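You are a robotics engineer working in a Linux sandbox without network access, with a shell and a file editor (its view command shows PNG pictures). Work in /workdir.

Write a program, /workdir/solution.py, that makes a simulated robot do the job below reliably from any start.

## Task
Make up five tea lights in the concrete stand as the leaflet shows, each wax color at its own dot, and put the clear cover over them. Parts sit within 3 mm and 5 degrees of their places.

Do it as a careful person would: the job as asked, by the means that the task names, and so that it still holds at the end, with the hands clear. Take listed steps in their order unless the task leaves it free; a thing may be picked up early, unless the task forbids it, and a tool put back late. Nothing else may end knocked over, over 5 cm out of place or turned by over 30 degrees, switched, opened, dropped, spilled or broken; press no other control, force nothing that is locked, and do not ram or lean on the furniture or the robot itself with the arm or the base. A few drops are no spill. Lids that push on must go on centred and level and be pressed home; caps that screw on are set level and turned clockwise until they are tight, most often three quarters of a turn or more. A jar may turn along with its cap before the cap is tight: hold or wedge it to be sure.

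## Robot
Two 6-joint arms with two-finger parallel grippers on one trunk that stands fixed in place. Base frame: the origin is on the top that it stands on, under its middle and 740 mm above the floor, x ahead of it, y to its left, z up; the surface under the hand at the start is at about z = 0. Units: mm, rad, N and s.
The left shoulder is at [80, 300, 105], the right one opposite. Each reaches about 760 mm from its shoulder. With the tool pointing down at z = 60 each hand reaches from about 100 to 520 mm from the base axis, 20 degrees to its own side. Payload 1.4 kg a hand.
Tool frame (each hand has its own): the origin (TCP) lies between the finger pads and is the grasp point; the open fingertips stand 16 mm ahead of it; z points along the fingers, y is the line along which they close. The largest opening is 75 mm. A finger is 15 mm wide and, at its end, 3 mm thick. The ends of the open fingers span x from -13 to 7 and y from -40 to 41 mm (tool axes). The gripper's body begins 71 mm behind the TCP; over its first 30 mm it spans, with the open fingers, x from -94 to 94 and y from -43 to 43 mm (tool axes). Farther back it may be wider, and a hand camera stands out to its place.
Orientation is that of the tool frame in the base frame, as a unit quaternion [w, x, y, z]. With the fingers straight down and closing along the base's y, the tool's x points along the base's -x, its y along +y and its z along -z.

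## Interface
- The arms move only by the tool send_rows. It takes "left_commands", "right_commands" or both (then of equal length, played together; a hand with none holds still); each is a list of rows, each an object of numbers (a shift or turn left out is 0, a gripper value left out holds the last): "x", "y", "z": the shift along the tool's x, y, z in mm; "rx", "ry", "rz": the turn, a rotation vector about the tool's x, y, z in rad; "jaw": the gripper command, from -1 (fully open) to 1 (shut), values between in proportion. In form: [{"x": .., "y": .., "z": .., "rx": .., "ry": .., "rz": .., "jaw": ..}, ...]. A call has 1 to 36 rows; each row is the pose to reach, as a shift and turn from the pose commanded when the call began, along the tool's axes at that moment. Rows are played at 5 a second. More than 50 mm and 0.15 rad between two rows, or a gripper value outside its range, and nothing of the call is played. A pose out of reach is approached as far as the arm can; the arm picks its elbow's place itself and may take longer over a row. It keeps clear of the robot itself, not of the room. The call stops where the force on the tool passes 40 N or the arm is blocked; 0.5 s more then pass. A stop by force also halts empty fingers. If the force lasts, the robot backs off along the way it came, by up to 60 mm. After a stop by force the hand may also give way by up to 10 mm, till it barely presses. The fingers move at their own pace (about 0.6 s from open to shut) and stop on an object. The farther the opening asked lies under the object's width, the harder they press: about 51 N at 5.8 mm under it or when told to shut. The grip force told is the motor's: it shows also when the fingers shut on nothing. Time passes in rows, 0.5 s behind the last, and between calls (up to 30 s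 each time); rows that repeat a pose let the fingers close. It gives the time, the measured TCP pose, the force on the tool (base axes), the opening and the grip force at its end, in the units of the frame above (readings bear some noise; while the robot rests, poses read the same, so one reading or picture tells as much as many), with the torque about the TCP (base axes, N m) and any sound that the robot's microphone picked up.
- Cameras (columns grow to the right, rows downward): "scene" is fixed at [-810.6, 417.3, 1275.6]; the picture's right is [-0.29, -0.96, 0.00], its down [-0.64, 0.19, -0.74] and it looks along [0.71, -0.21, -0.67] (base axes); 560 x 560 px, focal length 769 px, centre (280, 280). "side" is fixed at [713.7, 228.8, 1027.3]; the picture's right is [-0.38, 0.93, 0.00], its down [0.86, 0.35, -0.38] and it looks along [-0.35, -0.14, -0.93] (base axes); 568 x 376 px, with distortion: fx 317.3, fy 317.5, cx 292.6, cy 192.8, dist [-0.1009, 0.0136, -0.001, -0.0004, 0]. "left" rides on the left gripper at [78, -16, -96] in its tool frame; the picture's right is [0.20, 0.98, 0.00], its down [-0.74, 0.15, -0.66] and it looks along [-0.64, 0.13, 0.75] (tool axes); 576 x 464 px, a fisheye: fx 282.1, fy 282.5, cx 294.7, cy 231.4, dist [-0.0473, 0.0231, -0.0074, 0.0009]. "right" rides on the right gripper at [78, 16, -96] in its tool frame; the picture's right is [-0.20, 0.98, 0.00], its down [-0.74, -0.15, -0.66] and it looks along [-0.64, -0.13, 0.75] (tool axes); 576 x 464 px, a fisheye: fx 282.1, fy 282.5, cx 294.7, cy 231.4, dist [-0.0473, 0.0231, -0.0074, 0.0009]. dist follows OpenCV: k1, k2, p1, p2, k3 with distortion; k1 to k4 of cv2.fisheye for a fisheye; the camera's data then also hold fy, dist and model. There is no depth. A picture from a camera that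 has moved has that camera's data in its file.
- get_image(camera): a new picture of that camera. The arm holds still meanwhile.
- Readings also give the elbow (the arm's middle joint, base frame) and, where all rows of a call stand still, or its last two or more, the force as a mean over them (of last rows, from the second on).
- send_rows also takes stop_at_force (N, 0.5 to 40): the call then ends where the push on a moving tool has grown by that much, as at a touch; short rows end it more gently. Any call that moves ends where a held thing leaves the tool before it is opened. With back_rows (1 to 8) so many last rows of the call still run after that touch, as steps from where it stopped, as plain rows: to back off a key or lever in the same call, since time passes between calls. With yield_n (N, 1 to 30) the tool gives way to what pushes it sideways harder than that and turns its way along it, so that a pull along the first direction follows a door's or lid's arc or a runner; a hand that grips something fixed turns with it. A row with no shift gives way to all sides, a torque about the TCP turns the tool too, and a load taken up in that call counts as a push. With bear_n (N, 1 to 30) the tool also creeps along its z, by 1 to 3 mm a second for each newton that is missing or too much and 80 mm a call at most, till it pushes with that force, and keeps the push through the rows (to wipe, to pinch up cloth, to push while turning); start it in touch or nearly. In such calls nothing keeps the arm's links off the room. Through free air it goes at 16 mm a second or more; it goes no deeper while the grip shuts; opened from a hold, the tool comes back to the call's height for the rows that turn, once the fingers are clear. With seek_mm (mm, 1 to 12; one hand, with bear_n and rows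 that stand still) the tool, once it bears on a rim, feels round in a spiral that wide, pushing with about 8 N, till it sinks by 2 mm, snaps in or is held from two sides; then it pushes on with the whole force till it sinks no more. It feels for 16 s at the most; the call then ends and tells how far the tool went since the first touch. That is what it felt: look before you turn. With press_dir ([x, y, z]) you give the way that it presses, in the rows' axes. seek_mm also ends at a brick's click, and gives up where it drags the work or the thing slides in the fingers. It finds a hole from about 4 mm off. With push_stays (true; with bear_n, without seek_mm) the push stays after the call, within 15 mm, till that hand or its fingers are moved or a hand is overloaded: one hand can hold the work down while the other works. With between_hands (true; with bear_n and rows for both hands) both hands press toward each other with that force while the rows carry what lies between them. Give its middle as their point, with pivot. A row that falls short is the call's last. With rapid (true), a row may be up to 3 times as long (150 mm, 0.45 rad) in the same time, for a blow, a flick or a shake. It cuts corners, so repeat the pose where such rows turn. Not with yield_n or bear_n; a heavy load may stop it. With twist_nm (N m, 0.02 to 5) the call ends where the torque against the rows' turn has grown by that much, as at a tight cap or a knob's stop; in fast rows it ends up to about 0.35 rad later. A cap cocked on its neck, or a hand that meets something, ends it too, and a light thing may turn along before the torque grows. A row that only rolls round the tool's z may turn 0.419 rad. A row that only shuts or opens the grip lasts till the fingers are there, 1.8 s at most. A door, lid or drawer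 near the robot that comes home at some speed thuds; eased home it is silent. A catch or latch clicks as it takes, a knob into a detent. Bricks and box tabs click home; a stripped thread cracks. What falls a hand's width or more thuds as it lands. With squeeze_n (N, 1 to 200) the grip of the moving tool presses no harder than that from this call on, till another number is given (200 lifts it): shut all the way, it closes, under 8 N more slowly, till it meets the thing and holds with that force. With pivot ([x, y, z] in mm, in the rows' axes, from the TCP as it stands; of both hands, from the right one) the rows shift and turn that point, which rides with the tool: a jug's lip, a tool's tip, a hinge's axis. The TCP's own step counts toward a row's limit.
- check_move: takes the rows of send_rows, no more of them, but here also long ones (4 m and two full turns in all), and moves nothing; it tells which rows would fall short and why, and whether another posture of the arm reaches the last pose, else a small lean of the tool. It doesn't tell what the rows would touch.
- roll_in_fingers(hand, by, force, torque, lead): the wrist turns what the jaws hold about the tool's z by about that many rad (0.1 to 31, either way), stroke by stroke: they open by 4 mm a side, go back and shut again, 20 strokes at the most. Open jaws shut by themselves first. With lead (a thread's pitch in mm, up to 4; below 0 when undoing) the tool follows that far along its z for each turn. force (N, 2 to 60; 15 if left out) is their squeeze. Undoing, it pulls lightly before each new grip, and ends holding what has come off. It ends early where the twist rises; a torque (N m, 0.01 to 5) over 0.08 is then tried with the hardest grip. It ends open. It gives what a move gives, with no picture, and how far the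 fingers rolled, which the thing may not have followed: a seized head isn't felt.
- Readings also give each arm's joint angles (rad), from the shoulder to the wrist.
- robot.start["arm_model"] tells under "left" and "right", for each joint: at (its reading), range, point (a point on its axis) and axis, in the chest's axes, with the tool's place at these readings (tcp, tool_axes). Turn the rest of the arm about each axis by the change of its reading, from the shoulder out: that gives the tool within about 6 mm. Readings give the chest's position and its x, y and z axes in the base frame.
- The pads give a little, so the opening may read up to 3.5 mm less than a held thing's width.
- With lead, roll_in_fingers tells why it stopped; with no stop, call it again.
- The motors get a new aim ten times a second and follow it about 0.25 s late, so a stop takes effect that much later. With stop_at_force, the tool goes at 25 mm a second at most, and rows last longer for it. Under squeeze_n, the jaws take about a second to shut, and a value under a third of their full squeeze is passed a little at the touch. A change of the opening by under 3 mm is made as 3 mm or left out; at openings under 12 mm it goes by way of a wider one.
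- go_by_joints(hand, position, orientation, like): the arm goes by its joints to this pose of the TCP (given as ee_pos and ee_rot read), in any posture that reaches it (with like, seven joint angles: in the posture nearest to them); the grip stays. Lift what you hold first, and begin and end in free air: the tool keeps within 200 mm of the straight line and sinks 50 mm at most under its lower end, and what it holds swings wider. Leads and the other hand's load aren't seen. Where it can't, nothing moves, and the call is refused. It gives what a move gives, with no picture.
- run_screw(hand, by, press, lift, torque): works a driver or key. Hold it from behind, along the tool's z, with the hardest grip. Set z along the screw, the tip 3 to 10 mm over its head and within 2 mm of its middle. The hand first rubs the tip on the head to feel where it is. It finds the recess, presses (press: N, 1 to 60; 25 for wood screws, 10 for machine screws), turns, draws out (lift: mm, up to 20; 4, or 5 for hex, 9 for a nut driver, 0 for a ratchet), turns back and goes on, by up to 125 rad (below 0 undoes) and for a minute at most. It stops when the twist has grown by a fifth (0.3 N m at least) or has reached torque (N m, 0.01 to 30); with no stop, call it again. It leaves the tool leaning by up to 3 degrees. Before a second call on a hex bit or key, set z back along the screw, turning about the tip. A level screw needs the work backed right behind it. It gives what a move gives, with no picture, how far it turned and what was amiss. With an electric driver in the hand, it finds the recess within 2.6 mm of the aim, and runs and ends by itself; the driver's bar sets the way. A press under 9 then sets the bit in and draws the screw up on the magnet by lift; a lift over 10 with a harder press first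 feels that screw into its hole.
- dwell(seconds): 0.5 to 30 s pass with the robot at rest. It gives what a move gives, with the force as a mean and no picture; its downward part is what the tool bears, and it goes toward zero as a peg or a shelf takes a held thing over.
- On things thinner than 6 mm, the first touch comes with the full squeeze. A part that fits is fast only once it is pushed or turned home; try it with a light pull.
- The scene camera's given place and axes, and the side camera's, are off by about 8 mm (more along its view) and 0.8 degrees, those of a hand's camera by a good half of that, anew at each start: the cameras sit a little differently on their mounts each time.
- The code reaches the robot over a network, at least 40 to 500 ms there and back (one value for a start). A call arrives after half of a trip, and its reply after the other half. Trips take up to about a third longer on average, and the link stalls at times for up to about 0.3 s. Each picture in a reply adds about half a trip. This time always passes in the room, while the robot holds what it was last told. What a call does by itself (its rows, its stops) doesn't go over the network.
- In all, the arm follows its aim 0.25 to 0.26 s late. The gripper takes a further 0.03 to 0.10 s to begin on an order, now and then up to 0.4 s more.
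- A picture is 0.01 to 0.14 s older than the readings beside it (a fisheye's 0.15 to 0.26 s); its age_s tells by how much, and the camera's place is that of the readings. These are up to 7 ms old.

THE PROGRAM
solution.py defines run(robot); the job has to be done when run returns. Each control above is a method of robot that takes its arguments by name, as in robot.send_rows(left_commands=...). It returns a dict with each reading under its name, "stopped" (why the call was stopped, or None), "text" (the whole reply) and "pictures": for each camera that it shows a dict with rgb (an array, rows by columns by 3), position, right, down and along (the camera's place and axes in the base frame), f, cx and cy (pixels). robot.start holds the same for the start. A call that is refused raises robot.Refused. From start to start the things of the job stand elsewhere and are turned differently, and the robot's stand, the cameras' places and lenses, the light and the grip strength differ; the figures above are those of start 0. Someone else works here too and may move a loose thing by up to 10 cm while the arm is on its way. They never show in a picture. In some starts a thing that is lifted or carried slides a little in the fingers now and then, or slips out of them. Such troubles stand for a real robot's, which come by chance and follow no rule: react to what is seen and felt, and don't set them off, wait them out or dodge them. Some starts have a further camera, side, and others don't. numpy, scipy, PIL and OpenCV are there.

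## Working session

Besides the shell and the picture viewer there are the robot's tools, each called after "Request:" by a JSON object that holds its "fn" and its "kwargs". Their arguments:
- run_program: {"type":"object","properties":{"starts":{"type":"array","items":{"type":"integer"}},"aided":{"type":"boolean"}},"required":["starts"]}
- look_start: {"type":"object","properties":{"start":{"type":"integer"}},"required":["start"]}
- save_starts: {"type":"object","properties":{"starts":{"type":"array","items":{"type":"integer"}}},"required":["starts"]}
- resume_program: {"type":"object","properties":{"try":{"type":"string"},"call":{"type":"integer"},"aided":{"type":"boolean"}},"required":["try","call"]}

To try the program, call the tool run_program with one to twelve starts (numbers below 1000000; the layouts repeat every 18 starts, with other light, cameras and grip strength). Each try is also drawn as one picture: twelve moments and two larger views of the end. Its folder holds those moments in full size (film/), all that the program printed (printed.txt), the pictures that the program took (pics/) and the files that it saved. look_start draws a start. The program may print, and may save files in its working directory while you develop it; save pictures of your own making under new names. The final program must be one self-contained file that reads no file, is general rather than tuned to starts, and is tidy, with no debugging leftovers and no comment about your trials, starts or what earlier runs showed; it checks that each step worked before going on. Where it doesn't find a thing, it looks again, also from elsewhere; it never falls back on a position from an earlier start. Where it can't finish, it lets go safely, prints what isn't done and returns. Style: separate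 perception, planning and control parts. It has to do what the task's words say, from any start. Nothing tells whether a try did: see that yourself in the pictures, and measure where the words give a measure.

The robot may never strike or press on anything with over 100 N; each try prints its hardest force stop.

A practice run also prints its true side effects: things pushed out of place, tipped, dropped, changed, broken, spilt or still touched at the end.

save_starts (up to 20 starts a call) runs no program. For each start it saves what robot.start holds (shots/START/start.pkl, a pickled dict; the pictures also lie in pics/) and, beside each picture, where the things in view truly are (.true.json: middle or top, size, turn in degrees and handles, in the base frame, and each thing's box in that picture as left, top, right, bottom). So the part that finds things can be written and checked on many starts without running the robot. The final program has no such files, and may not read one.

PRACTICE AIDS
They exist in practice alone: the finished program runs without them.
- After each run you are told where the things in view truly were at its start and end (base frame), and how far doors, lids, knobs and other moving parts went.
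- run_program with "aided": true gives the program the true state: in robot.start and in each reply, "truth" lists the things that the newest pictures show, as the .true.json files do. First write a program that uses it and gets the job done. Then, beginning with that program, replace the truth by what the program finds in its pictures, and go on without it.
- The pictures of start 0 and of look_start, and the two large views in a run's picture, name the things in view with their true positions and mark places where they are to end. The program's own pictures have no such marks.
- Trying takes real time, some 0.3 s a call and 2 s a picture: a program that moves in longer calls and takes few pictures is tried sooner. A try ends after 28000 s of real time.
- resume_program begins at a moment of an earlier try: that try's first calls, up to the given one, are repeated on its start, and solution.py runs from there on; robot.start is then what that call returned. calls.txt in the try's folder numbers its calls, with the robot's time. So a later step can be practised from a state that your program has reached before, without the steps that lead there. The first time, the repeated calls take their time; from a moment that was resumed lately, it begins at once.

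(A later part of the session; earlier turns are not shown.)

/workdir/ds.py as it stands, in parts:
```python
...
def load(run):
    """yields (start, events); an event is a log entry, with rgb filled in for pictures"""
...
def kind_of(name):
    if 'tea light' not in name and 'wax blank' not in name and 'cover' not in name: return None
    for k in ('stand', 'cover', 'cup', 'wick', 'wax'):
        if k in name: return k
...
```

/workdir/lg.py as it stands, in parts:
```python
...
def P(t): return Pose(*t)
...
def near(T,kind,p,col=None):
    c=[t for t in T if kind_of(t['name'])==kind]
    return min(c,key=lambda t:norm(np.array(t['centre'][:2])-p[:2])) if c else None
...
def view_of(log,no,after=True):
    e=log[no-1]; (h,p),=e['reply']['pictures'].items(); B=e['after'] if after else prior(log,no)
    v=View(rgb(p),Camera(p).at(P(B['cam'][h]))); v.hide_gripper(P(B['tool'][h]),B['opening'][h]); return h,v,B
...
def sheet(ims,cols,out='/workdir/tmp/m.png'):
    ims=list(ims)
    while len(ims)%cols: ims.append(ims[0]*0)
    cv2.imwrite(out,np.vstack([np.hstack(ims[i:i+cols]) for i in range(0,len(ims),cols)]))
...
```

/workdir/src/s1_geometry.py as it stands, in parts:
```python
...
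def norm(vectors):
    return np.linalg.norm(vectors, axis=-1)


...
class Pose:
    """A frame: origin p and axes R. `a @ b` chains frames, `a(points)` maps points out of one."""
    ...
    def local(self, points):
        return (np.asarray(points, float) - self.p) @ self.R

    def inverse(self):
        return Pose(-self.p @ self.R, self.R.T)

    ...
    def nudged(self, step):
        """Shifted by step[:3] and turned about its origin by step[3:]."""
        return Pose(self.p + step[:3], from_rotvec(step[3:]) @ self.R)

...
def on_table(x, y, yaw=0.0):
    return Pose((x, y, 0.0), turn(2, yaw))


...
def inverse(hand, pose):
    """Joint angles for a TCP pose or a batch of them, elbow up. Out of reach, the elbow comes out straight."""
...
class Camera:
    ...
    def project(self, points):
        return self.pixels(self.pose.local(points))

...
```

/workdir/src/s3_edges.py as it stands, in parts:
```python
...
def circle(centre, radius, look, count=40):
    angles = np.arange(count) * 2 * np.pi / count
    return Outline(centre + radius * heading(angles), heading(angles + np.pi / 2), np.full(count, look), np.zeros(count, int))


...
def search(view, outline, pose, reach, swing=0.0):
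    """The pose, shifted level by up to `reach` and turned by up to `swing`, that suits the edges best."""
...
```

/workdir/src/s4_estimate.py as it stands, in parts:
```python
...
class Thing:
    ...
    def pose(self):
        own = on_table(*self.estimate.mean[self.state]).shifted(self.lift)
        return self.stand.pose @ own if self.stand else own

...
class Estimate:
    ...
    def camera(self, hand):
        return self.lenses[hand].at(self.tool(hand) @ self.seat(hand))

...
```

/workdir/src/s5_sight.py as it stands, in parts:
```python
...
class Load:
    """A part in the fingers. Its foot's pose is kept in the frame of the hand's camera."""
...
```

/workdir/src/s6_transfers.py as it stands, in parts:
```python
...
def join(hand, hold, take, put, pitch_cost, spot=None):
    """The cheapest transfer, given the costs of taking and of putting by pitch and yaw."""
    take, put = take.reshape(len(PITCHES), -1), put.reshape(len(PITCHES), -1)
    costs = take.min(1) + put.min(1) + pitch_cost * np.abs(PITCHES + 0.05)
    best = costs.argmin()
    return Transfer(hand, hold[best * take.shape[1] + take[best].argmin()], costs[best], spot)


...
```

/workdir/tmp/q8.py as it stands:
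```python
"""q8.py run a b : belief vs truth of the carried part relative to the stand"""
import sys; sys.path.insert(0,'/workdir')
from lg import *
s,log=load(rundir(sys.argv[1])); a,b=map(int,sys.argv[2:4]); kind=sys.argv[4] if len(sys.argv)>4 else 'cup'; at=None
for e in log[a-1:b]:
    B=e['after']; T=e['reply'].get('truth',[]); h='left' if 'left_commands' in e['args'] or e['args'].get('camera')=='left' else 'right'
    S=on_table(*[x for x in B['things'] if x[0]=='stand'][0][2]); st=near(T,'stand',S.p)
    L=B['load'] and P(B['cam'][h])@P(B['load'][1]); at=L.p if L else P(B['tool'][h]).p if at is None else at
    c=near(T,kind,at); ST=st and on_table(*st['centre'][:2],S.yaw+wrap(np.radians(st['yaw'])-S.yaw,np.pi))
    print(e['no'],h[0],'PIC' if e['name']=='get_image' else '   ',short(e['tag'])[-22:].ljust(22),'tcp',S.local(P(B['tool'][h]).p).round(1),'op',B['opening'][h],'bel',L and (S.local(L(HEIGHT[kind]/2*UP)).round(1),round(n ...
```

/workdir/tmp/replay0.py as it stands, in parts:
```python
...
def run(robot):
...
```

```bash
cd /workdir && python3 tmp/q8.py 23_113 126 139 | sed 's/array//g'; cat src/s4_estimate.py
```

```text
126 l     pick/approach/go       tcp [ 279.6 -160.6   60.1] op 16.7 bel None true (([ 279.2, -184.6,   11. ]), 0)
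127 l PIC pick/approach/sight    tcp [ 277.8 -160.2   58.9] op 16.7 bel None true (([ 279.2, -184.6,   11. ]), 0)
128 l     pick/approach/glide    tcp [ 285.9 -163.7   37.9] op 16.7 bel None true (([ 279.2, -184.6,   11. ]), 0)
129 l PIC pick/approach/sight    tcp [ 285.4 -163.1   37.6] op 16.7 bel None true (([ 279.2, -184.6,   11. ]), 0)
130 l     pick/approach/glide    tcp [ 286.9 -163.4   44.6] op 16.7 bel None true (([ 279.2, -184.6,   11. ]), 0)
131 l PIC pick/approach/sight    tcp [ 286.7 -162.7   44.4] op 16.7 bel None true (([ 279.2, -184.6,   11. ]), 0)
132 l     pick/approach/glide    tcp [ 288.8 -164.9   26.5] op 16.7 bel None true (([ 279.2, -184.6,   11. ]), 0)
133 l PIC pick/approach/sight    tcp [ 288.3 -164.4   26.1] op 16.7 bel None true (([ 279.2, -184.6,   11. ]), 0)
134 l     ck/grasp/close_on/grip tcp [ 288.1 -164.7   28.1] op 2.8 bel None true (([ 280.6, -184.6,   15. ]), 2)
from s3_find import *  # dev
# ======================================================================================
# Perception, part 4: where the hands and the things truly are
# ======================================================================================

# An arm's errors, in this order: joint offsets, sag per N m of weight, play of the base joint, shift and
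# tilt of the arm's footing, the camera's seat on the gripper, and joint errors that pass as the arm moves on.
OFFSET, SAG, PLAY, FOOTING, SEAT, PASSING = (slice(*ends) for ends in itertools.pairwise((0, 6, 10, 11, 16, 22, 28)))
DEGREE = np.pi / 180
USUAL_ERRORS = DEGREE * np.r_[0.0, 0.35, -0.55, 0.0, 0.0, 0.0, 0.04, 0.15, 0.63, 0.7, 0.12, 0.0, 0.0, 0.0, 0.0, -1.0, [0.0] * 12]
ERROR_SPREAD = np.r_[DEGREE * np.r_[0.6, 0.5, 0.6, 2.0, 2.0, 2.6, 0.05, 0.08, 0.16, 0.4, 0.04],
                     9.0, 3.5, 3.0, [0.25 * DEGREE] * 2, [4.5] * 3, [0.35 * DEGREE] * 3,
                     DEGREE * np.r_[0.08, 0.03, 0.03, 0.11, 0.07, 0.06]]


@dataclass(eq=False)
class Thing:
    """A part of the job. Its x, y and yaw are kept by the estimate, counted from the stand if it sits in that."""
    kind: str
    state: np.ndarray
    estimate: object = field(repr=False)
    stand: object = None
    votes: np.ndarray = field(default_factory=lambda: np.zeros(len(HUES)))  # for each wax colour
    hits: float = 0.0  # how well it has been seen; a look from 200 mm counts one
    misses: int = 0  # how many of the latest looks lacked it
    tried: list = field(default_factory=list)  # hands and holds that failed to take it from its place

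    @property
    def states(self):
        return np.r_[self.state, self.stand.state] if self.stand else self.state

    @property
    def faint(self):
        """Whether its edges are too easily mistaken to tell of anything but its own place."""
        return self.kind == "cover" or (self.kind == "wick" and self.stand is not None)

    @property
    def lift(self):
        return SEAT_HEIGHT[self.kind] * UP if self.stand else 0.0 * UP

    @property
    def pose(self):
        own = on_table(*self.estimate.mean[self.state]).shifted(self.lift)
        return self.stand.pose @ own if self.stand else own

    @property
    def place(self):
        return self.pose.p


class Estimate:
    """Extended Kalman filter over both arms' errors and the places of things, fed by hand cameras."""

    def __init__(self, readings, cameras):
        self.mean = np.tile(USUAL_ERRORS, 2)
        self.covariance = np.diag(np.tile(ERROR_SPREAD, 2) ** 2)
        self.errors = {hand: np.arange(len(USUAL_ERRORS)) + k * len(USUAL_ERRORS) for k, hand in enumerate(HANDS)}
        self.lenses = cameras
        self.mounts = {hand: readings[hand].inverse() @ cameras[hand].pose for hand in HANDS}
        self.q = {hand: inverse(hand, readings[hand]) for hand in HANDS}
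        self.slack = dict.fromkeys(HANDS, 0.0)

    def follow(self, hand, reading):
        """Takes a new reading of the TCP."""
        q = inverse(hand, reading)
        self.recall(hand, q, np.clip(self.slack[hand] + (q[0] - self.q[hand][0]) / USUAL_ERRORS[PLAY][0], -1.0, 1.0))

    def recall(self, hand, q, slack):
        """Puts the arm in a posture; what was known of the passing errors fades with the change."""
        change = q - self.q[hand]
        self.q[hand], self.slack[hand] = q, slack
        self._fade(hand, np.exp(-np.abs(change) / 0.05 - norm(change) / 0.5))

    def shake(self, hand, sideways):
        """Allows for the joints having been shaken, which leaves the base joint in the middle of its play."""
        self.slack[hand] *= not sideways
        self._fade(hand, np.full(6, 0.85) if sideways else np.array([0.99, 0.85, 0.85, 0.85, 0.99, 0.99]))

    def _fade(self, hand, kept):
        passing = self.errors[hand][PASSING]
        self.mean[passing] *= kept
        self.covariance[passing] *= kept[:, None]
        self.covariance[:, passing] *= kept
        self.covariance[passing, passing] += (1 - kept**2) * ERROR_SPREAD[PASSING] ** 2

    def _joint_errors(self, hand, q, slack, errors):
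        total = errors[..., OFFSET] + errors[..., PASSING] + np.zeros_like(q)
        total[..., 1:5] += errors[..., SAG] * gravity_torques(hand, q)
        total[..., :1] -= errors[..., PLAY] * slack
        return total

    @staticmethod
    def _footing(hand, errors):
        """The pose that takes the arm from where it is said to stand to where it does."""
        shift, tilt = errors[..., FOOTING][..., :3], errors[..., FOOTING][..., 3:]
        axes = turn(0, tilt[..., 0]) @ turn(1, tilt[..., 1])
        return Pose(shift + ARM_BASE[hand] - axes @ ARM_BASE[hand], axes)

    def joints(self, hand):
        q = self.q[hand]
        return q + self._joint_errors(hand, q, self.slack[hand], self.mean[self.errors[hand]])

    def tool(self, hand):
        return self._footing(hand, self.mean[self.errors[hand]]) @ forward(hand, self.joints(hand))

    def seat(self, hand):
        """The camera's pose in the tool frame."""
        return self.mounts[hand].nudged(self.mean[self.errors[hand][SEAT]])

    def camera(self, hand):
        return self.lenses[hand].at(self.tool(hand) @ self.seat(hand))

    def angles_for(self, hand, pose):
        """What the joints will read when the TCP is truly at the pose, or at each of a batch of poses."""
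        errors = self.mean[self.errors[hand]]
        footing = self._footing(hand, errors)
        q = wanted = inverse(hand, Pose(footing.local(pose.p), footing.R.T @ pose.R))
        for _ in range(2):
            q = wanted - self._joint_errors(hand, q, 0.0, errors)
        return q

    def reading_for(self, hand, pose):
        return forward(hand, self.angles_for(hand, pose))

    def add(self, kind, pose, spread=40.0):
        size = len(self.mean)
        self.mean = np.r_[self.mean, pose.p[:2], pose.yaw]
        self.covariance = np.pad(self.covariance, (0, 3))
        thing = Thing(kind, np.arange(size, size + 3), self)
        self.loosen(thing, spread)
        return thing

    def loosen(self, thing, spread, pose=None):
        """Allows for a thing having moved, to about `pose` if that is given."""
        if pose is not None:
            self.mean[thing.state] = *pose.p[:2], pose.yaw
        self.covariance[thing.state, thing.state] += np.array([spread, spread, spread / 150.0]) ** 2

    def _pixels(self, hand, points, states):
        """Pixels of points for a batch of states: the arm's errors, then the thing's states if they are its points."""
        errors, places = states[:, :len(USUAL_ERRORS)], states[:, len(USUAL_ERRORS):]
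        if places.size:
            q = self.q[hand]
            origins, axes = link_frames(hand, q + self._joint_errors(hand, q, self.slack[hand], errors))
            for place in np.split(places, places.shape[1] // 3, 1):
                points = points @ turn(2, place[:, 2]).transpose(0, 2, 1) + place[:, None] * [1, 1, 0]
            footing = self._footing(hand, errors)
            points = ((points - footing.p[:, None]) @ footing.R - origins[-1][:, None]) @ axes[-1]
        mount, seats = self.mounts[hand], errors[:, SEAT]
        local = (points - mount.p - seats[:, None, :3]) @ (Rotation.from_rotvec(seats[:, 3:]).as_matrix() @ mount.R)
        return self.lenses[hand].pixels(local)

    def doubt(self, hand, thing):
        """By how many pixels a thing may be off the place where the camera expects it (one deviation)."""
        used = np.r_[self.errors[hand], thing.states]
        pixels = self._pixels(hand, thing.lift[None], self.mean[used] + 1e-5 * np.eye(len(used) + 1, len(used), -1))
        slopes = (pixels[1:, 0] - pixels[0, 0]) / 1e-5
        return np.sqrt(np.linalg.eigvalsh(slopes.T @ self.covariance[np.ix_(used, used)] @ slopes)[-1])

    def sight(self, hand, thing, found, blur=0.3, gate=4.5):
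        """Takes in the edges of a thing (None: the hand's own fingers) unless they are over `gate` deviations off.

        Each group of edges may be off as a whole by `blur` pixels. Returns whether they were taken in.
        """
        used, points = self.errors[hand], found.outline.points
        if thing is not None:
            used, points = np.r_[used, thing.states], points + thing.lift
        together = found.outline.group[:, None] == found.outline.group
        noise = 0.4**2 * np.eye(len(points)) + blur**2 * together * (1.0 + found.normals @ found.normals.T)
        state = prior = self.mean[used]
        for _ in range(3):
            pixels = self._pixels(hand, points, state + 1e-5 * np.eye(len(used) + 1, len(used), -1))
            misses = ((found.pixels - pixels) * found.normals).sum(-1)
            slopes = (misses[0] - misses[1:]).T / 1e-5
            surprise = misses[0] - slopes @ (prior - state)
            shared = self.covariance[:, used] @ slopes.T
            gain = np.linalg.solve(slopes @ shared[used] + noise, np.c_[shared.T, surprise]).T
            gain, pull = gain[:-1], gain[-1]
            state = prior + gain[used] @ surprise
        if pull @ slopes @ shared[used] @ pull > gate**2:
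            return False
        moved = np.ones(len(self.mean), bool)
        if thing is not None and thing.faint:
            moved = np.isin(np.arange(len(self.mean)), thing.state)
        self.mean += moved * (gain @ surprise)
        self.covariance -= (moved | moved[:, None]) * (gain @ shared.T)
        self.covariance = (self.covariance + self.covariance.T) / 2
        return True/workdir/tmp/q8.py:10: RuntimeWarning: invalid value encountered in arccos
  print(e['no'],h[0],'PIC' if e['name']=='get_image' else '   ',short(e['tag'])[-22:].ljust(22),'tcp',S.local(P(B['tool'][h]).p).round(1),'op',B['opening'][h],'bel',L and (S.local(L(HEIGHT[kind]/2*UP)).round(1),round(np.degrees(np.arccos(L.R[2,2])))),'true',c and ST and (ST.local(c['centre']).round(1),c['tilt']))
Traceback (most recent call last):
  File "/workdir/tmp/q8.py", line 10, in <module>
    print(e['no'],h[0],'PIC' if e['name']=='get_image' else '   ',short(e['tag'])[-22:].ljust(22),'tcp',S.local(P(B['tool'][h]).p).round(1),'op',B['opening'][h],'bel',L and (S.local(L(HEIGHT[kind]/2*UP)).round(1),round(np.degrees(np.arccos(L.R[2,2])))),'true',c and ST and (ST.local(c['centre']).round(1),c['tilt']))
                                                                                                                                                                                                                     ~~~~~^^^^^^^^^^^^^^^^^^^^^^^^^^^^^^^^^
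ValueError: cannot convert float NaN to integer
```

```bash
cd /workdir && sed -i 's/np.arccos(L.R\[2,2\])/np.arccos(min(L.R[2,2],1))/' tmp/q8.py && cat > tmp/ct.py <<'E'
"""seated cups: level fit's support and free-tilt fit against the true tilt"""
import sys; sys.path.insert(0,'/workdir')
from lg import *
from multiprocessing import Pool
def one(run):
    out=[]
    try: s,log=load(run)
    except Exception: return out
    for e in log:
        if e['name']!='get_image' or 'sees_seated' not in e['tag'] and 'leave' not in e['tag'] or 'approach' in e['tag']: continue
        B=e['after']
        if B['load'] or not B.get('seated') or any(x[0]!='cup' for x in B['seated']): continue
        h,v,B=view_of(log,e['no']); tcp=P(B['tool'][h]).p
        T=min((P(x[1]) for x in B['seated']),key=lambda T:norm((T.p-tcp)[:2])); t=near(e['reply']['truth'],'cup',T.p)
        S=on_table(*[x for x in B['things'] if x[0]=='stand'][0][2]); k=np.round(S.local(T.p)[0]/48); mid=S([48*k,0,FLOOR])
        o=circle(0*UP,20.5,SHINY); R=Pose(mid+21.5*UP)
        a=fit(v,o,search(v,o,R,2.),[1.,1.,.5,.004,.004,.001])
        b=max((fit(v,o,search(v,o,R.nudged(np.r_[0,0,4. if x or y else 0,x,y,0]),5.),[2.,2.,1.5,.06,.06,.001]) for x,y in [(0,0)]+[(.2*np.cos(u),.2*np.sin(u)) for u in np.arange(6)*1.047]),key=lambda f:f.support)
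        out.append((run[-12:].split('/')[-1],e['no'],t['tilt'],t['centre'][2],round(a.seen,2),round(a.support,2),round(norm((a.pose.p-R.p)[:2]),1),round(b.support,2),round(np.degrees(np.arccos(min(b.pose.R[2,2],1))))))
    return out
if __name__=='__main__':
    runs=sorted(sum((glob.glob(f'/workdir/runs/{int(a):03d}_*') for a in sys.argv[1:]),[]))
    R=sum(Pool(4).map(one,runs),[]); print(len(R))
    ok=[r for r in R if r[2]<3]; A=np.array([r[4:] for r in ok]); print('level cups: seen, support, off, free support, free tilt\n',np.percentile(A,[0,2,10,50,90,98,100],0).round(2))
    for r in R:
        if r[2]>=3 or r[5]<.75 or r[8]>5: print(r)
E
nproc; python3 tmp/ct.py 17 20 21 23
```

```text
2
163
level cups: seen, support, off, free support, free tilt
 [[ 0.82  0.47  0.1   0.61  0.  ]
 [ 0.88  0.51  0.1   0.64  0.  ]
 [ 0.9   0.58  0.3   0.68  1.  ]
 [ 0.9   0.69  0.7   0.76  3.  ]
 [ 0.93  0.81  1.1   0.83 14.  ]
 [ 1.    0.89  1.68  0.87 15.  ]
 [ 1.    0.95  2.1   0.95 16.  ]]
('020_start74', 90, 0, 21.0, 0.9, np.float64(0.58), np.float64(0.9), np.float64(0.7), 14)
('020_start74', 115, 0, 21.0, 0.9, np.float64(0.61), np.float64(0.7), np.float64(0.65), 14)
('020_start74', 188, 0, 21.0, 0.9, np.float64(0.58), np.float64(1.2), np.float64(0.64), 8)
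('020_start75', 68, 0, 21.0, 0.9, np.float64(0.58), np.float64(0.6), np.float64(0.78), 1)
('020_start75', 87, 0, 21.0, 0.88, np.float64(0.63), np.float64(0.5), np.float64(0.64), 11)
('020_start75', 110, 0, 21.0, 0.9, np.float64(0.69), np.float64(0.8), np.float64(0.75), 0)
('020_start75', 129, 0, 21.0, 0.88, np.float64(0.83), np.float64(0.5), np.float64(0.83), 15)
('020_start75', 148, 0, 21.0, 0.9, np.float64(0.58), np.float64(0.9), np.float64(0.64), 14)
('020_start77', 64, 0, 21.0, 0.9, np.float64(0.69), np.float64(0.6), np.float64(0.72), 1)
('020_start77', 85, 0, 21.0, 0.9, np.float64(0.72), np.float64(0.3), np.float64(0.75), 2)
('020_start77', 112, 0, 21.0, 0.9, np.float64(0.72), np.float64(0.9), np.float64(0.72), 2)
('020_start77', 144, 0, 21.0, 0.9, np.float64(0.53), np.float64(0.9), np.float64(0.69), 2)
('020_start81', 87, 0, 21.0, 0.9, np.float64(0.78), np.float64(0.8), np.float64(0.78), 9)
('020_start81', 106, 0, 21.0, 0.9, np.float64(0.64), np.float64(0.8), np.float64(0.7), 8)
('020_start81', 131, 0, 21.0, 0.9, np.float64(0.67), np.float64(1.0), np.float64(0.67), 3)
('020_start81', 175, 0, 21.0, 0.9, np.float64(0.53), np.float64(0.7), np.float64(0.72), 10)
('020_start81', 178, 0, 21.0, 1.0, np.float64(0.65), np.float64(0.8), np.float64(0.82), 9)
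('020_start86', 68, 0, 21.0, 0.9, np.float64(0.67), np.float64(0.5), np.float64(0.73), 15)
('020_start86', 111, 0, 21.0, 0.9, np.float64(0.64), np.float64(0.8), np.float64(0.68), 2)
('020_start86', 166, 0, 21.0, 0.9, np.float64(0.47), np.float64(0.8), np.float64(0.78), 7)
('020_start88', 77, 0, 21.0, 0.88, np.float64(0.71), np.float64(0.1), np.float64(0.8), 1)
('020_start88', 100, 0, 21.0, 0.9, np.float64(0.61), np.float64(0.4), np.float64(0.76), 12)
('020_start88', 136, 0, 21.0, 0.93, np.float64(0.57), np.float64(0.6), np.float64(0.65), 11)
('020_start88', 155, 0, 21.0, 0.9, np.float64(0.64), np.float64(0.9), np.float64(0.69), 8)
('020_start88', 174, 0, 21.0, 0.9, np.float64(0.69), np.float64(1.1), np.float64(0.72), 1)
('021_start101', 69, 0, 21.0, 0.9, np.float64(0.69), np.float64(0.5), np.float64(0.72), 9)
('021_start101', 103, 0, 21.0, 0.9, np.float64(0.61), np.float64(1.1), np.float64(0.68), 8)
('021_start101', 146, 13, 25.0, 0.9, np.float64(0.39), np.float64(1.9), np.float64(0.62), 12)
('021_start101', 149, 13, 25.0, 0.82, np.float64(0.52), np.float64(1.8), np.float64(0.76), 12)
('021_start101', 152, 13, 25.0, 1.0, np.float64(0.5), np.float64(2.2), np.float64(0.78), 12)
('021_start101', 210, 0, 21.0, 0.9, np.float64(0.56), np.float64(1.1), np.float64(0.67), 3)
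('021_start101', 213, 0, 21.0, 0.82, np.float64(0.64), np.float64(1.3), np.float64(0.79), 8)
('021_start101', 256, 0, 21.0, 0.9, np.float64(0.56), np.float64(0.4), np.float64(0.7), 9)
('021_start101', 277, 0, 21.0, 0.93, np.float64(0.65), np.float64(1.0), np.float64(0.76), 2)
('021_start101', 280, 0, 21.0, 0.82, np.float64(0.73), np.float64(1.0), np.float64(0.79), 11)
('021_start102', 83, 0, 21.0, 0.93, np.float64(0.78), np.float64(0.3), np.float64(0.81), 15)
('021_start102', 117, 0, 21.0, 0.9, np.float64(0.64), np.float64(0.5), np.float64(0.67), 1)
('021_start102', 136, 0, 21.0, 0.9, np.float64(0.61), np.float64(0.4), np.float64(0.7), 2)
('021_start103', 70, 0, 21.0, 0.9, np.float64(0.61), np.float64(0.5), np.float64(0.61), 1)
('021_start103', 89, 0, 21.0, 0.93, np.float64(0.7), np.float64(0.7), np.float64(0.68), 1)
('021_start103', 108, 0, 21.0, 0.9, np.float64(0.58), np.float64(0.9), np.float64(0.64), 14)
('021_start103', 148, 0, 21.0, 0.93, np.float64(0.76), np.float64(0.7), np.float64(0.86), 16)
('021_start104', 94, 0, 21.0, 0.9, np.float64(0.81), np.float64(0.8), np.float64(0.81), 15)
('021_start104', 136, 0, 21.0, 0.88, np.float64(0.71), np.float64(0.5), np.float64(0.74), 15)
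('021_start104', 139, 0, 21.0, 1.0, np.float64(0.55), np.float64(1.1), np.float64(0.7), 9)
('021_start104', 198, 0, 21.0, 0.9, np.float64(0.67), np.float64(0.4), np.float64(0.75), 7)
('021_start105', 81, 0, 21.0, 0.9, np.float64(0.81), np.float64(0.9), np.float64(0.81), 14)
('021_start105', 100, 0, 21.0, 0.93, np.float64(0.65), np.float64(1.0), np.float64(0.65), 1)
('021_start105', 146, 0, 21.0, 0.9, np.float64(0.61), np.float64(1.0), np.float64(0.69), 9)
('021_start105', 216, 0, 21.0, 0.93, np.float64(0.7), np.float64(0.7), np.float64(0.73), 15)
('021_start106', 65, 0, 21.0, 0.9, np.float64(0.61), np.float64(0.3), np.float64(0.69), 2)
('021_start106', 84, 0, 21.0, 0.9, np.float64(0.61), np.float64(0.9), np.float64(0.76), 12)
('021_start106', 106, 0, 21.0, 0.9, np.float64(0.67), np.float64(0.8), np.float64(0.68), 15)
('021_start106', 127, 0, 21.0, 0.93, np.float64(0.51), np.float64(1.1), np.float64(0.73), 1)
('021_start106', 148, 0, 21.0, 0.9, np.float64(0.72), np.float64(1.0), np.float64(0.72), 1)
('021_start107', 240, 0, 21.0, 0.9, np.float64(0.67), np.float64(0.3), np.float64(0.75), 7)
('021_start90', 67, 0, 21.0, 0.93, np.float64(0.73), np.float64(1.9), np.float64(0.76), 9)
('021_start90', 113, 0, 21.0, 0.9, np.float64(0.67), np.float64(0.7), np.float64(0.72), 9)
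('021_start90', 183, 0, 21.0, 0.93, np.float64(0.65), np.float64(0.4), np.float64(0.81), 9)
('021_start90', 186, 0, 21.0, 1.0, np.float64(0.65), np.float64(0.4), np.float64(0.82), 3)
('021_start91', 70, 0, 21.0, 0.9, np.float64(0.61), np.float64(1.5), np.float64(0.64), 2)
('021_start91', 92, 0, 21.0, 0.9, np.float64(0.61), np.float64(0.8), np.float64(0.72), 2)
('021_start91', 134, 0, 21.0, 0.93, np.float64(0.62), np.float64(0.6), np.float64(0.7), 9)
('021_start91', 225, 0, 21.0, 0.93, np.float64(0.7), np.float64(1.8), np.float64(0.76), 1)
('021_start94', 67, 0, 21.0, 0.9, np.float64(0.78), np.float64(0.6), np.float64(0.73), 14)
('021_start94', 136, 0, 21.0, 0.93, np.float64(0.73), np.float64(0.7), np.float64(0.81), 1)
('021_start94', 181, 0, 21.0, 0.9, np.float64(0.64), np.float64(0.6), np.float64(0.69), 3)
('021_start94', 219, 0, 21.0, 0.93, np.float64(0.62), np.float64(0.6), np.float64(0.76), 15)
('021_start96', 72, 0, 21.0, 0.88, np.float64(0.54), np.float64(0.3), np.float64(0.86), 7)
('021_start96', 96, 0, 21.0, 0.93, np.float64(0.51), np.float64(0.6), np.float64(0.76), 1)
('021_start96', 135, 0, 21.0, 0.93, np.float64(0.68), np.float64(1.7), np.float64(0.76), 2)
('021_start96', 173, 0, 21.0, 0.9, np.float64(0.69), np.float64(0.5), np.float64(0.78), 3)
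('021_start96', 213, 0, 21.0, 0.9, np.float64(0.5), np.float64(0.1), np.float64(0.72), 5)
('021_start97', 84, 0, 21.0, 0.93, np.float64(0.73), np.float64(0.5), np.float64(0.76), 1)
('021_start97', 109, 0, 21.0, 0.9, np.float64(0.81), np.float64(0.7), np.float64(0.78), 15)
('021_start97', 128, 0, 21.0, 0.9, np.float64(0.67), np.float64(0.4), np.float64(0.67), 0)
('021_start97', 155, 0, 21.0, 0.9, np.float64(0.69), np.float64(0.9), np.float64(0.7), 9)
('023_start108', 69, 0, 21.0, 0.93, np.float64(0.7), np.float64(2.1), np.float64(0.81), 3)
('023_start108', 89, 0, 21.0, 0.9, np.float64(0.67), np.float64(0.8), np.float64(0.86), 4)
('023_start108', 137, 0, 21.0, 0.93, np.float64(0.73), np.float64(0.4), np.float64(0.7), 9)
('023_start108', 239, 14, 25.0, 0.9, np.float64(0.53), np.float64(0.1), np.float64(0.81), 14)
('023_start108', 262, 0, 21.0, 0.93, np.float64(0.68), np.float64(0.6), np.float64(0.73), 1)
('023_start109', 83, 0, 21.0, 0.9, np.float64(0.67), np.float64(0.9), np.float64(0.69), 11)
('023_start109', 108, 0, 21.0, 0.9, np.float64(0.58), np.float64(1.1), np.float64(0.81), 12)
('023_start109', 146, 0, 21.0, 0.9, np.float64(0.64), np.float64(0.9), np.float64(0.81), 3)
('023_start109', 184, 0, 21.0, 0.9, np.float64(0.58), np.float64(0.5), np.float64(0.7), 9)
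('023_start109', 223, 0, 21.0, 0.93, np.float64(0.59), np.float64(0.2), np.float64(0.72), 2)
('023_start110', 64, 0, 21.0, 0.9, np.float64(0.67), np.float64(0.5), np.float64(0.75), 1)
('023_start110', 83, 0, 21.0, 0.9, np.float64(0.81), np.float64(1.1), np.float64(0.81), 8)
('023_start110', 148, 0, 21.0, 0.88, np.float64(0.57), np.float64(0.2), np.float64(0.68), 16)
('023_start111', 66, 0, 21.0, 0.93, np.float64(0.59), np.float64(0.9), np.float64(0.68), 0)
('023_start111', 85, 0, 21.0, 0.93, np.float64(0.62), np.float64(0.8), np.float64(0.62), 1)
('023_start111', 108, 0, 21.0, 0.9, np.float64(0.72), np.float64(0.3), np.float64(0.72), 0)
('023_start112', 67, 0, 21.0, 0.93, np.float64(0.73), np.float64(0.7), np.float64(0.68), 3)
('023_start112', 100, 0, 21.0, 0.93, np.float64(0.73), np.float64(0.1), np.float64(0.76), 0)
('023_start112', 140, 0, 21.0, 0.9, np.float64(0.64), np.float64(0.7), np.float64(0.69), 3)
('023_start112', 182, 0, 21.0, 0.9, np.float64(0.64), np.float64(0.7), np.float64(0.7), 9)
('023_start112', 236, 0, 21.0, 0.9, np.float64(0.72), np.float64(0.5), np.float64(0.72), 2)
('023_start113', 60, 0, 21.0, 0.9, np.float64(0.64), np.float64(0.7), np.float64(0.78), 1)
('023_start113', 125, 0, 21.0, 0.93, np.float64(0.7), np.float64(0.8), np.float64(0.72), 5)
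('023_start113', 150, 13, 25.0, 0.95, np.float64(0.55), np.float64(1.4), np.float64(0.95), 12)
('023_start113', 153, 13, 25.0, 1.0, np.float64(0.48), np.float64(2.0), np.float64(0.9), 12)
('023_start113', 156, 13, 25.0, 0.93, np.float64(0.38), np.float64(1.4), np.float64(0.81), 12)
('023_start114', 89, 0, 21.0, 0.9, np.float64(0.64), np.float64(0.6), np.float64(0.83), 3)
('023_start114', 165, 0, 21.0, 0.93, np.float64(0.73), np.float64(0.5), np.float64(0.76), 3)
('023_start114', 206, 0, 21.0, 0.9, np.float64(0.64), np.float64(1.1), np.float64(0.78), 15)
('023_start114', 227, 0, 21.0, 0.9, np.float64(0.67), np.float64(0.3), np.float64(0.81), 4)
('023_start115', 100, 0, 21.0, 0.9, np.float64(0.72), np.float64(1.1), np.float64(0.75), 2)
('023_start115', 125, 0, 21.0, 0.9, np.float64(0.67), np.float64(0.6), np.float64(0.72), 13)
('023_start115', 169, 0, 21.0, 0.88, np.float64(0.54), np.float64(0.3), np.float64(0.69), 9)
('023_start116', 102, 0, 21.0, 0.97, np.float64(0.64), np.float64(0.9), np.float64(0.77), 3)
('023_start116', 177, 0, 21.0, 0.9, np.float64(0.69), np.float64(1.2), np.float64(0.72), 2)
('023_start116', 180, 0, 21.0, 0.88, np.float64(0.71), np.float64(1.5), np.float64(0.71), 3)
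('023_start116', 231, 0, 21.0, 0.93, np.float64(0.68), np.float64(0.2), np.float64(0.83), 7)
('023_start119', 77, 0, 21.0, 0.9, np.float64(0.56), np.float64(1.5), np.float64(0.86), 5)
('023_start119', 101, 0, 21.0, 0.9, np.float64(0.61), np.float64(0.4), np.float64(0.78), 5)
('023_start119', 104, 0, 21.0, 1.0, np.float64(0.6), np.float64(0.3), np.float64(0.78), 4)
('023_start119', 147, 0, 21.0, 0.9, np.float64(0.61), np.float64(1.2), np.float64(0.69), 11)
('023_start119', 189, 0, 21.0, 0.9, np.float64(0.56), np.float64(0.1), np.float64(0.72), 9)
('023_start119', 230, 0, 21.0, 0.93, np.float64(0.59), np.float64(0.6), np.float64(0.68), 2)
('023_start120', 62, 0, 21.0, 0.9, np.float64(0.64), np.float64(0.7), np.float64(0.75), 15)
('023_start120', 81, 0, 21.0, 0.9, np.float64(0.67), np.float64(0.5), np.float64(0.75), 14)
('023_start120', 154, 0, 21.0, 0.9, np.float64(0.69), np.float64(0.9), np.float64(0.69), 0)
('023_start125', 91, 0, 21.0, 0.9, np.float64(0.78), np.float64(0.7), np.float64(0.78), 15)
```

```bash
cd /workdir && cat > tmp/hw.py <<'E'
"""held parts: support of the near fit against the true error of the belief"""
import sys; sys.path.insert(0,'/workdir')
from lg import *
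from multiprocessing import Pool
def one(run):
    out=[]; s,log=load(run)
    for e in log:
        B=e.get('after')
        if e['name']!='get_image' or not B['load'] or B['load'][0]=='cover' or 'survey' in e['tag'] or e['tag'].count('pick/sight'): continue
        h,v,B=view_of(log,e['no']); k=B['load'][0]; L=Load(k,P(B['load'][1])); seat=P(B['tool'][h]).inverse()@P(B['cam'][h]); W=P(B['cam'][h])@L.seen
        t=min((t for t in e['reply']['truth'] if kind_of(t['name'])==k),key=lambda t:norm(t['centre']-W(HEIGHT[k]/2*UP)),default=None)
        if t is None: continue
        f=L.fit(v,seat,2.,.15)
        out.append((run[-12:].split('/')[-1],e['no'],k,'put' if 'put_in' in e['tag'] else 'oth',round(W.p[2]),round(abs(t['tilt']-np.degrees(np.arccos(min(W.R[2,2],1))))),float(round(f.seen,2)),float(round(f.support,2)),float(round(norm(f.pose.p-L.seen.p),1))))
    return out
if __name__=='__main__':
    runs=sorted(sum((glob.glob(f'/workdir/runs/{int(a):03d}_*') for a in sys.argv[1:]),[]))
    R=sum(Pool(2).map(one,runs),[]); pickle.dump(R,open('/workdir/tmp/hw.pkl','wb'))
    for k in LAYERS:
        for name,sel in (('other',lambda r:r[3]=='oth'),('put hi',lambda r:r[3]=='put' and r[4]>CARRY_HEIGHT[k]-4),('put mid',lambda r:r[3]=='put' and AIM_HEIGHT[k]-3<r[4]<=CARRY_HEIGHT[k]-4),('put low',lambda r:r[3]=='put' and r[4]<=AIM_HEIGHT[k]-3)):
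            A=np.array([r[6:] for r in R if r[2]==k and sel(r) and r[5]<5]); bad=[r[5:] for r in R if r[2]==k and sel(r) and r[5]>=6]
            if len(A): print(k,name,len(A),'support',np.percentile(A[:,1],[0,2,10,50]).round(2),'off',np.percentile(A[:,2],[50,90,98]).round(1),'bad',[(b[0],b[2],b[3]) for b in bad][:9])
E
python3 tmp/hw.py 23
```

```text
cup other 113 support [0.08 0.25 0.53 0.82] off [0.6 2.  4.9] bad [(15, 0.53, 5.5), (14, 0.11, 4.2), (13, 0.45, 3.4), (26, 0.36, 3.2), (8, 0.48, 0.3), (10, 0.92, 0.8), (6, 0.33, 3.1), (28, 0.4, 8.1)]
cup put hi 67 support [0.48 0.62 0.7  0.85] off [0.4 1.3 1.7] bad [(10, 0.75, 3.1)]
cup put mid 111 support [0.56 0.59 0.67 0.81] off [0.5 1.2 2.6] bad []
cup put low 59 support [0.5  0.53 0.62 0.78] off [0.7 1.5 2.3] bad [(8, 0.69, 2.5), (10, 0.65, 3.8), (6, 0.68, 1.8), (7, 0.8, 1.4)]
wick other 69 support [0.14 0.24 0.93 1.  ] off [0.2 0.5 7.3] bad []
wick put hi 61 support [0.23 0.23 0.27 0.5 ] off [5.3 6.9 8.9] bad [(33, 0.33, 3.9), (34, 0.29, 3.2), (38, 0.24, 3.7)]
wick put mid 99 support [0.18 0.19 0.29 0.71] off [0.5 3.8 6.5] bad [(38, 0.33, 1.6), (38, 0.57, 4.5)]
wick put low 93 support [0.18 0.24 0.29 0.57] off [0.6 7.5 7.9] bad [(39, 0.24, 5.9), (39, 0.24, 5.8), (39, 0.24, 5.8), (40, 0.24, 6.4), (40, 0.24, 4.8)]
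wax other 66 support [0.59 0.77 0.88 1.  ] off [0.4 0.7 2.3] bad [(17, 0.49, 1.9)]
wax put hi 62 support [0.64 0.69 0.77 1.  ] off [0.3 0.7 1.2] bad []
wax put mid 114 support [0.61 0.68 0.79 0.98] off [0.4 0.8 1.3] bad []
wax put low 65 support [0.32 0.34 0.43 0.55] off [0.9 4.1 4.6] bad []
```

```bash
cd /workdir && python3 - <<'E'
from lg import *
R=pickle.load(open('tmp/hw.pkl','rb')); rng=np.random.default_rng(1); ims=[]
for lo,hi,n in ((44,70,10),(21,44,10),(0,21,10)):
    c=[r for r in R if r[2]=='wick' and r[3]=='put' and lo<r[4]<=hi and r[7]<.6 and r[5]<5]
    for i in rng.choice(len(c),n,replace=False):
        r=c[i]; run=glob.glob('runs/*'+r[0])[0]; s,log=load(run); h,v,B=view_of(log,r[1]); W=P(B['cam'][h])@P(B['load'][1]); x,y=v.camera.project(W.p).round().astype(int)
        im=cv2.resize(v.raw[y-26:y+38,x-28:x+28,::-1],None,fx=3,fy=3,interpolation=cv2.INTER_CUBIC); cv2.putText(im,f'{r[0][-3:]} {r[1]} {r[7]}',(2,12),0,.4,(0,255,255)); ims.append(im)
sheet(ims,10)
E
```

```text
(no output)
```

View /workdir/tmp/m.png

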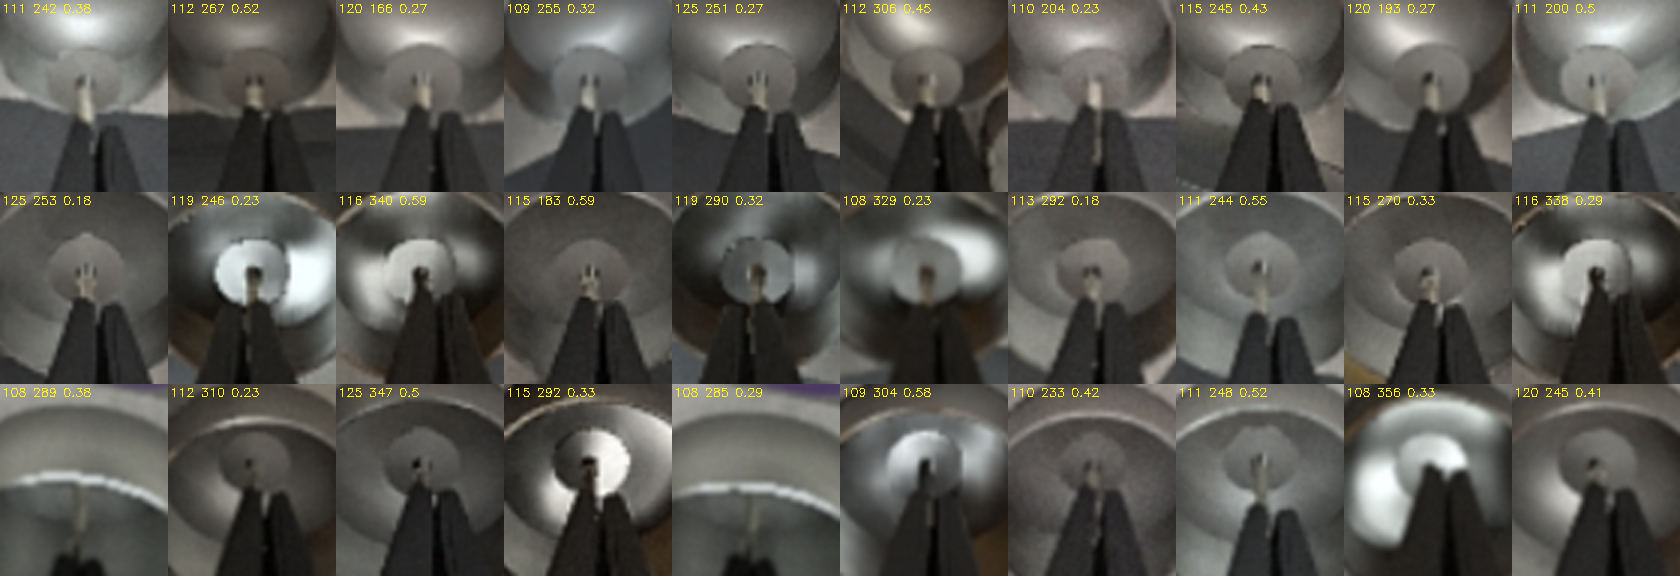

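```bash
cd /workdir && cat > tmp/sl.py <<'E'
"""true tilt history of each carried part, relative to the belief at take-up"""
import sys; sys.path.insert(0,'/workdir')
from lg import *
tot=Counter()
for run in sorted(sum((glob.glob(f'/workdir/runs/{int(a):03d}_*') for a in sys.argv[1:]),[])):
    s,log=load(run); cur=None; out=[]
    for e in log:
        B=e.get('after')
        if not B or not B['load']:
            if cur and len(cur[1])>1: out.append(cur[0]+':'+'>'.join(cur[1]))
            cur=None; continue
        if e['name']!='get_image' or 'survey' in e['tag']: continue
        h,=e['reply']['pictures']; k=B['load'][0]; W=P(B['cam'][h])@P(B['load'][1]); TT=P(B['tool'][h])
        if k=='cover': continue
        t=min((t for t in e['reply']['truth'] if kind_of(t['name'])==k),key=lambda t:norm(t['centre']-W(HEIGHT[k]/2*UP)),default=None)
        if t is None: continue
        if cur is None: cur=[k,[],TT.inverse()@W,0]; tot[k]+=1
        b0=np.degrees(np.arccos(min((TT@cur[2]).R[2,2],1))); d=round(abs(t['tilt']-b0))
        if norm(t['centre']-W(HEIGHT[k]/2*UP))>25: cur[1]+=['LOST']*(cur[1][-1:]!=['LOST'])+['']*(not cur[1]); continue
        if not cur[1] or abs(d-cur[3])>=4: cur[1].append(f"{d}@{e['no']}{'u' if 'take_up' in e['tag'] else 'p' if 'put_in' in e['tag'] else 'd' if 'put_down' in e['tag'] else ''}z{W.p[2]:.0f}"); cur[3]=d
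    if out: print(run[-12:].split('/')[-1],' '.join(o for o in out if sys.argv[0] and (o.startswith('wick') or o.startswith('wax') or 'LOST' in o)), '| cups',sum(o.startswith('cup') for o in out))
print(tot)
E
python3 tmp/sl.py 17 21 23 | cut -c1-330
```

```text
017_start56  | cups 1
017_start58  | cups 1
017_start61 wick:1@207z-0>5@211pz38 | cups 1
017_start62  | cups 1
017_start65  | cups 2
021_start101  | cups 4
021_start102 wick:0@444z-0>5@453pz43>9@458pz44 | cups 0
021_start106  | cups 1
021_start90 wick:0@409z-0>4@417pz50 wick:0@502z-0>6@521pz16 wax:0@604z-0>4@610pz47>21@622pz30 | cups 2
021_start91 cup:3@192uz47>LOST wick:0@398z-0>7@436pz17 wax:0@553z0>4@561pz23 | cups 4
021_start94  | cups 1
021_start96  | cups 2
021_start97 wick:0@229z-0>4@233pz40 | cups 2
023_start108  | cups 1
023_start109  | cups 1
023_start110  | cups 1
023_start111 wax:0@318z0>4@326pz25 | cups 0
023_start112  | cups 2
023_start115 wick:0@196z-0>33@200pz52>38@216pz49 | cups 1
023_start116  | cups 1
023_start119  | cups 1
023_start120  | cups 2
Counter({'cup': 242, 'wick': 184, 'wax': 155})
```

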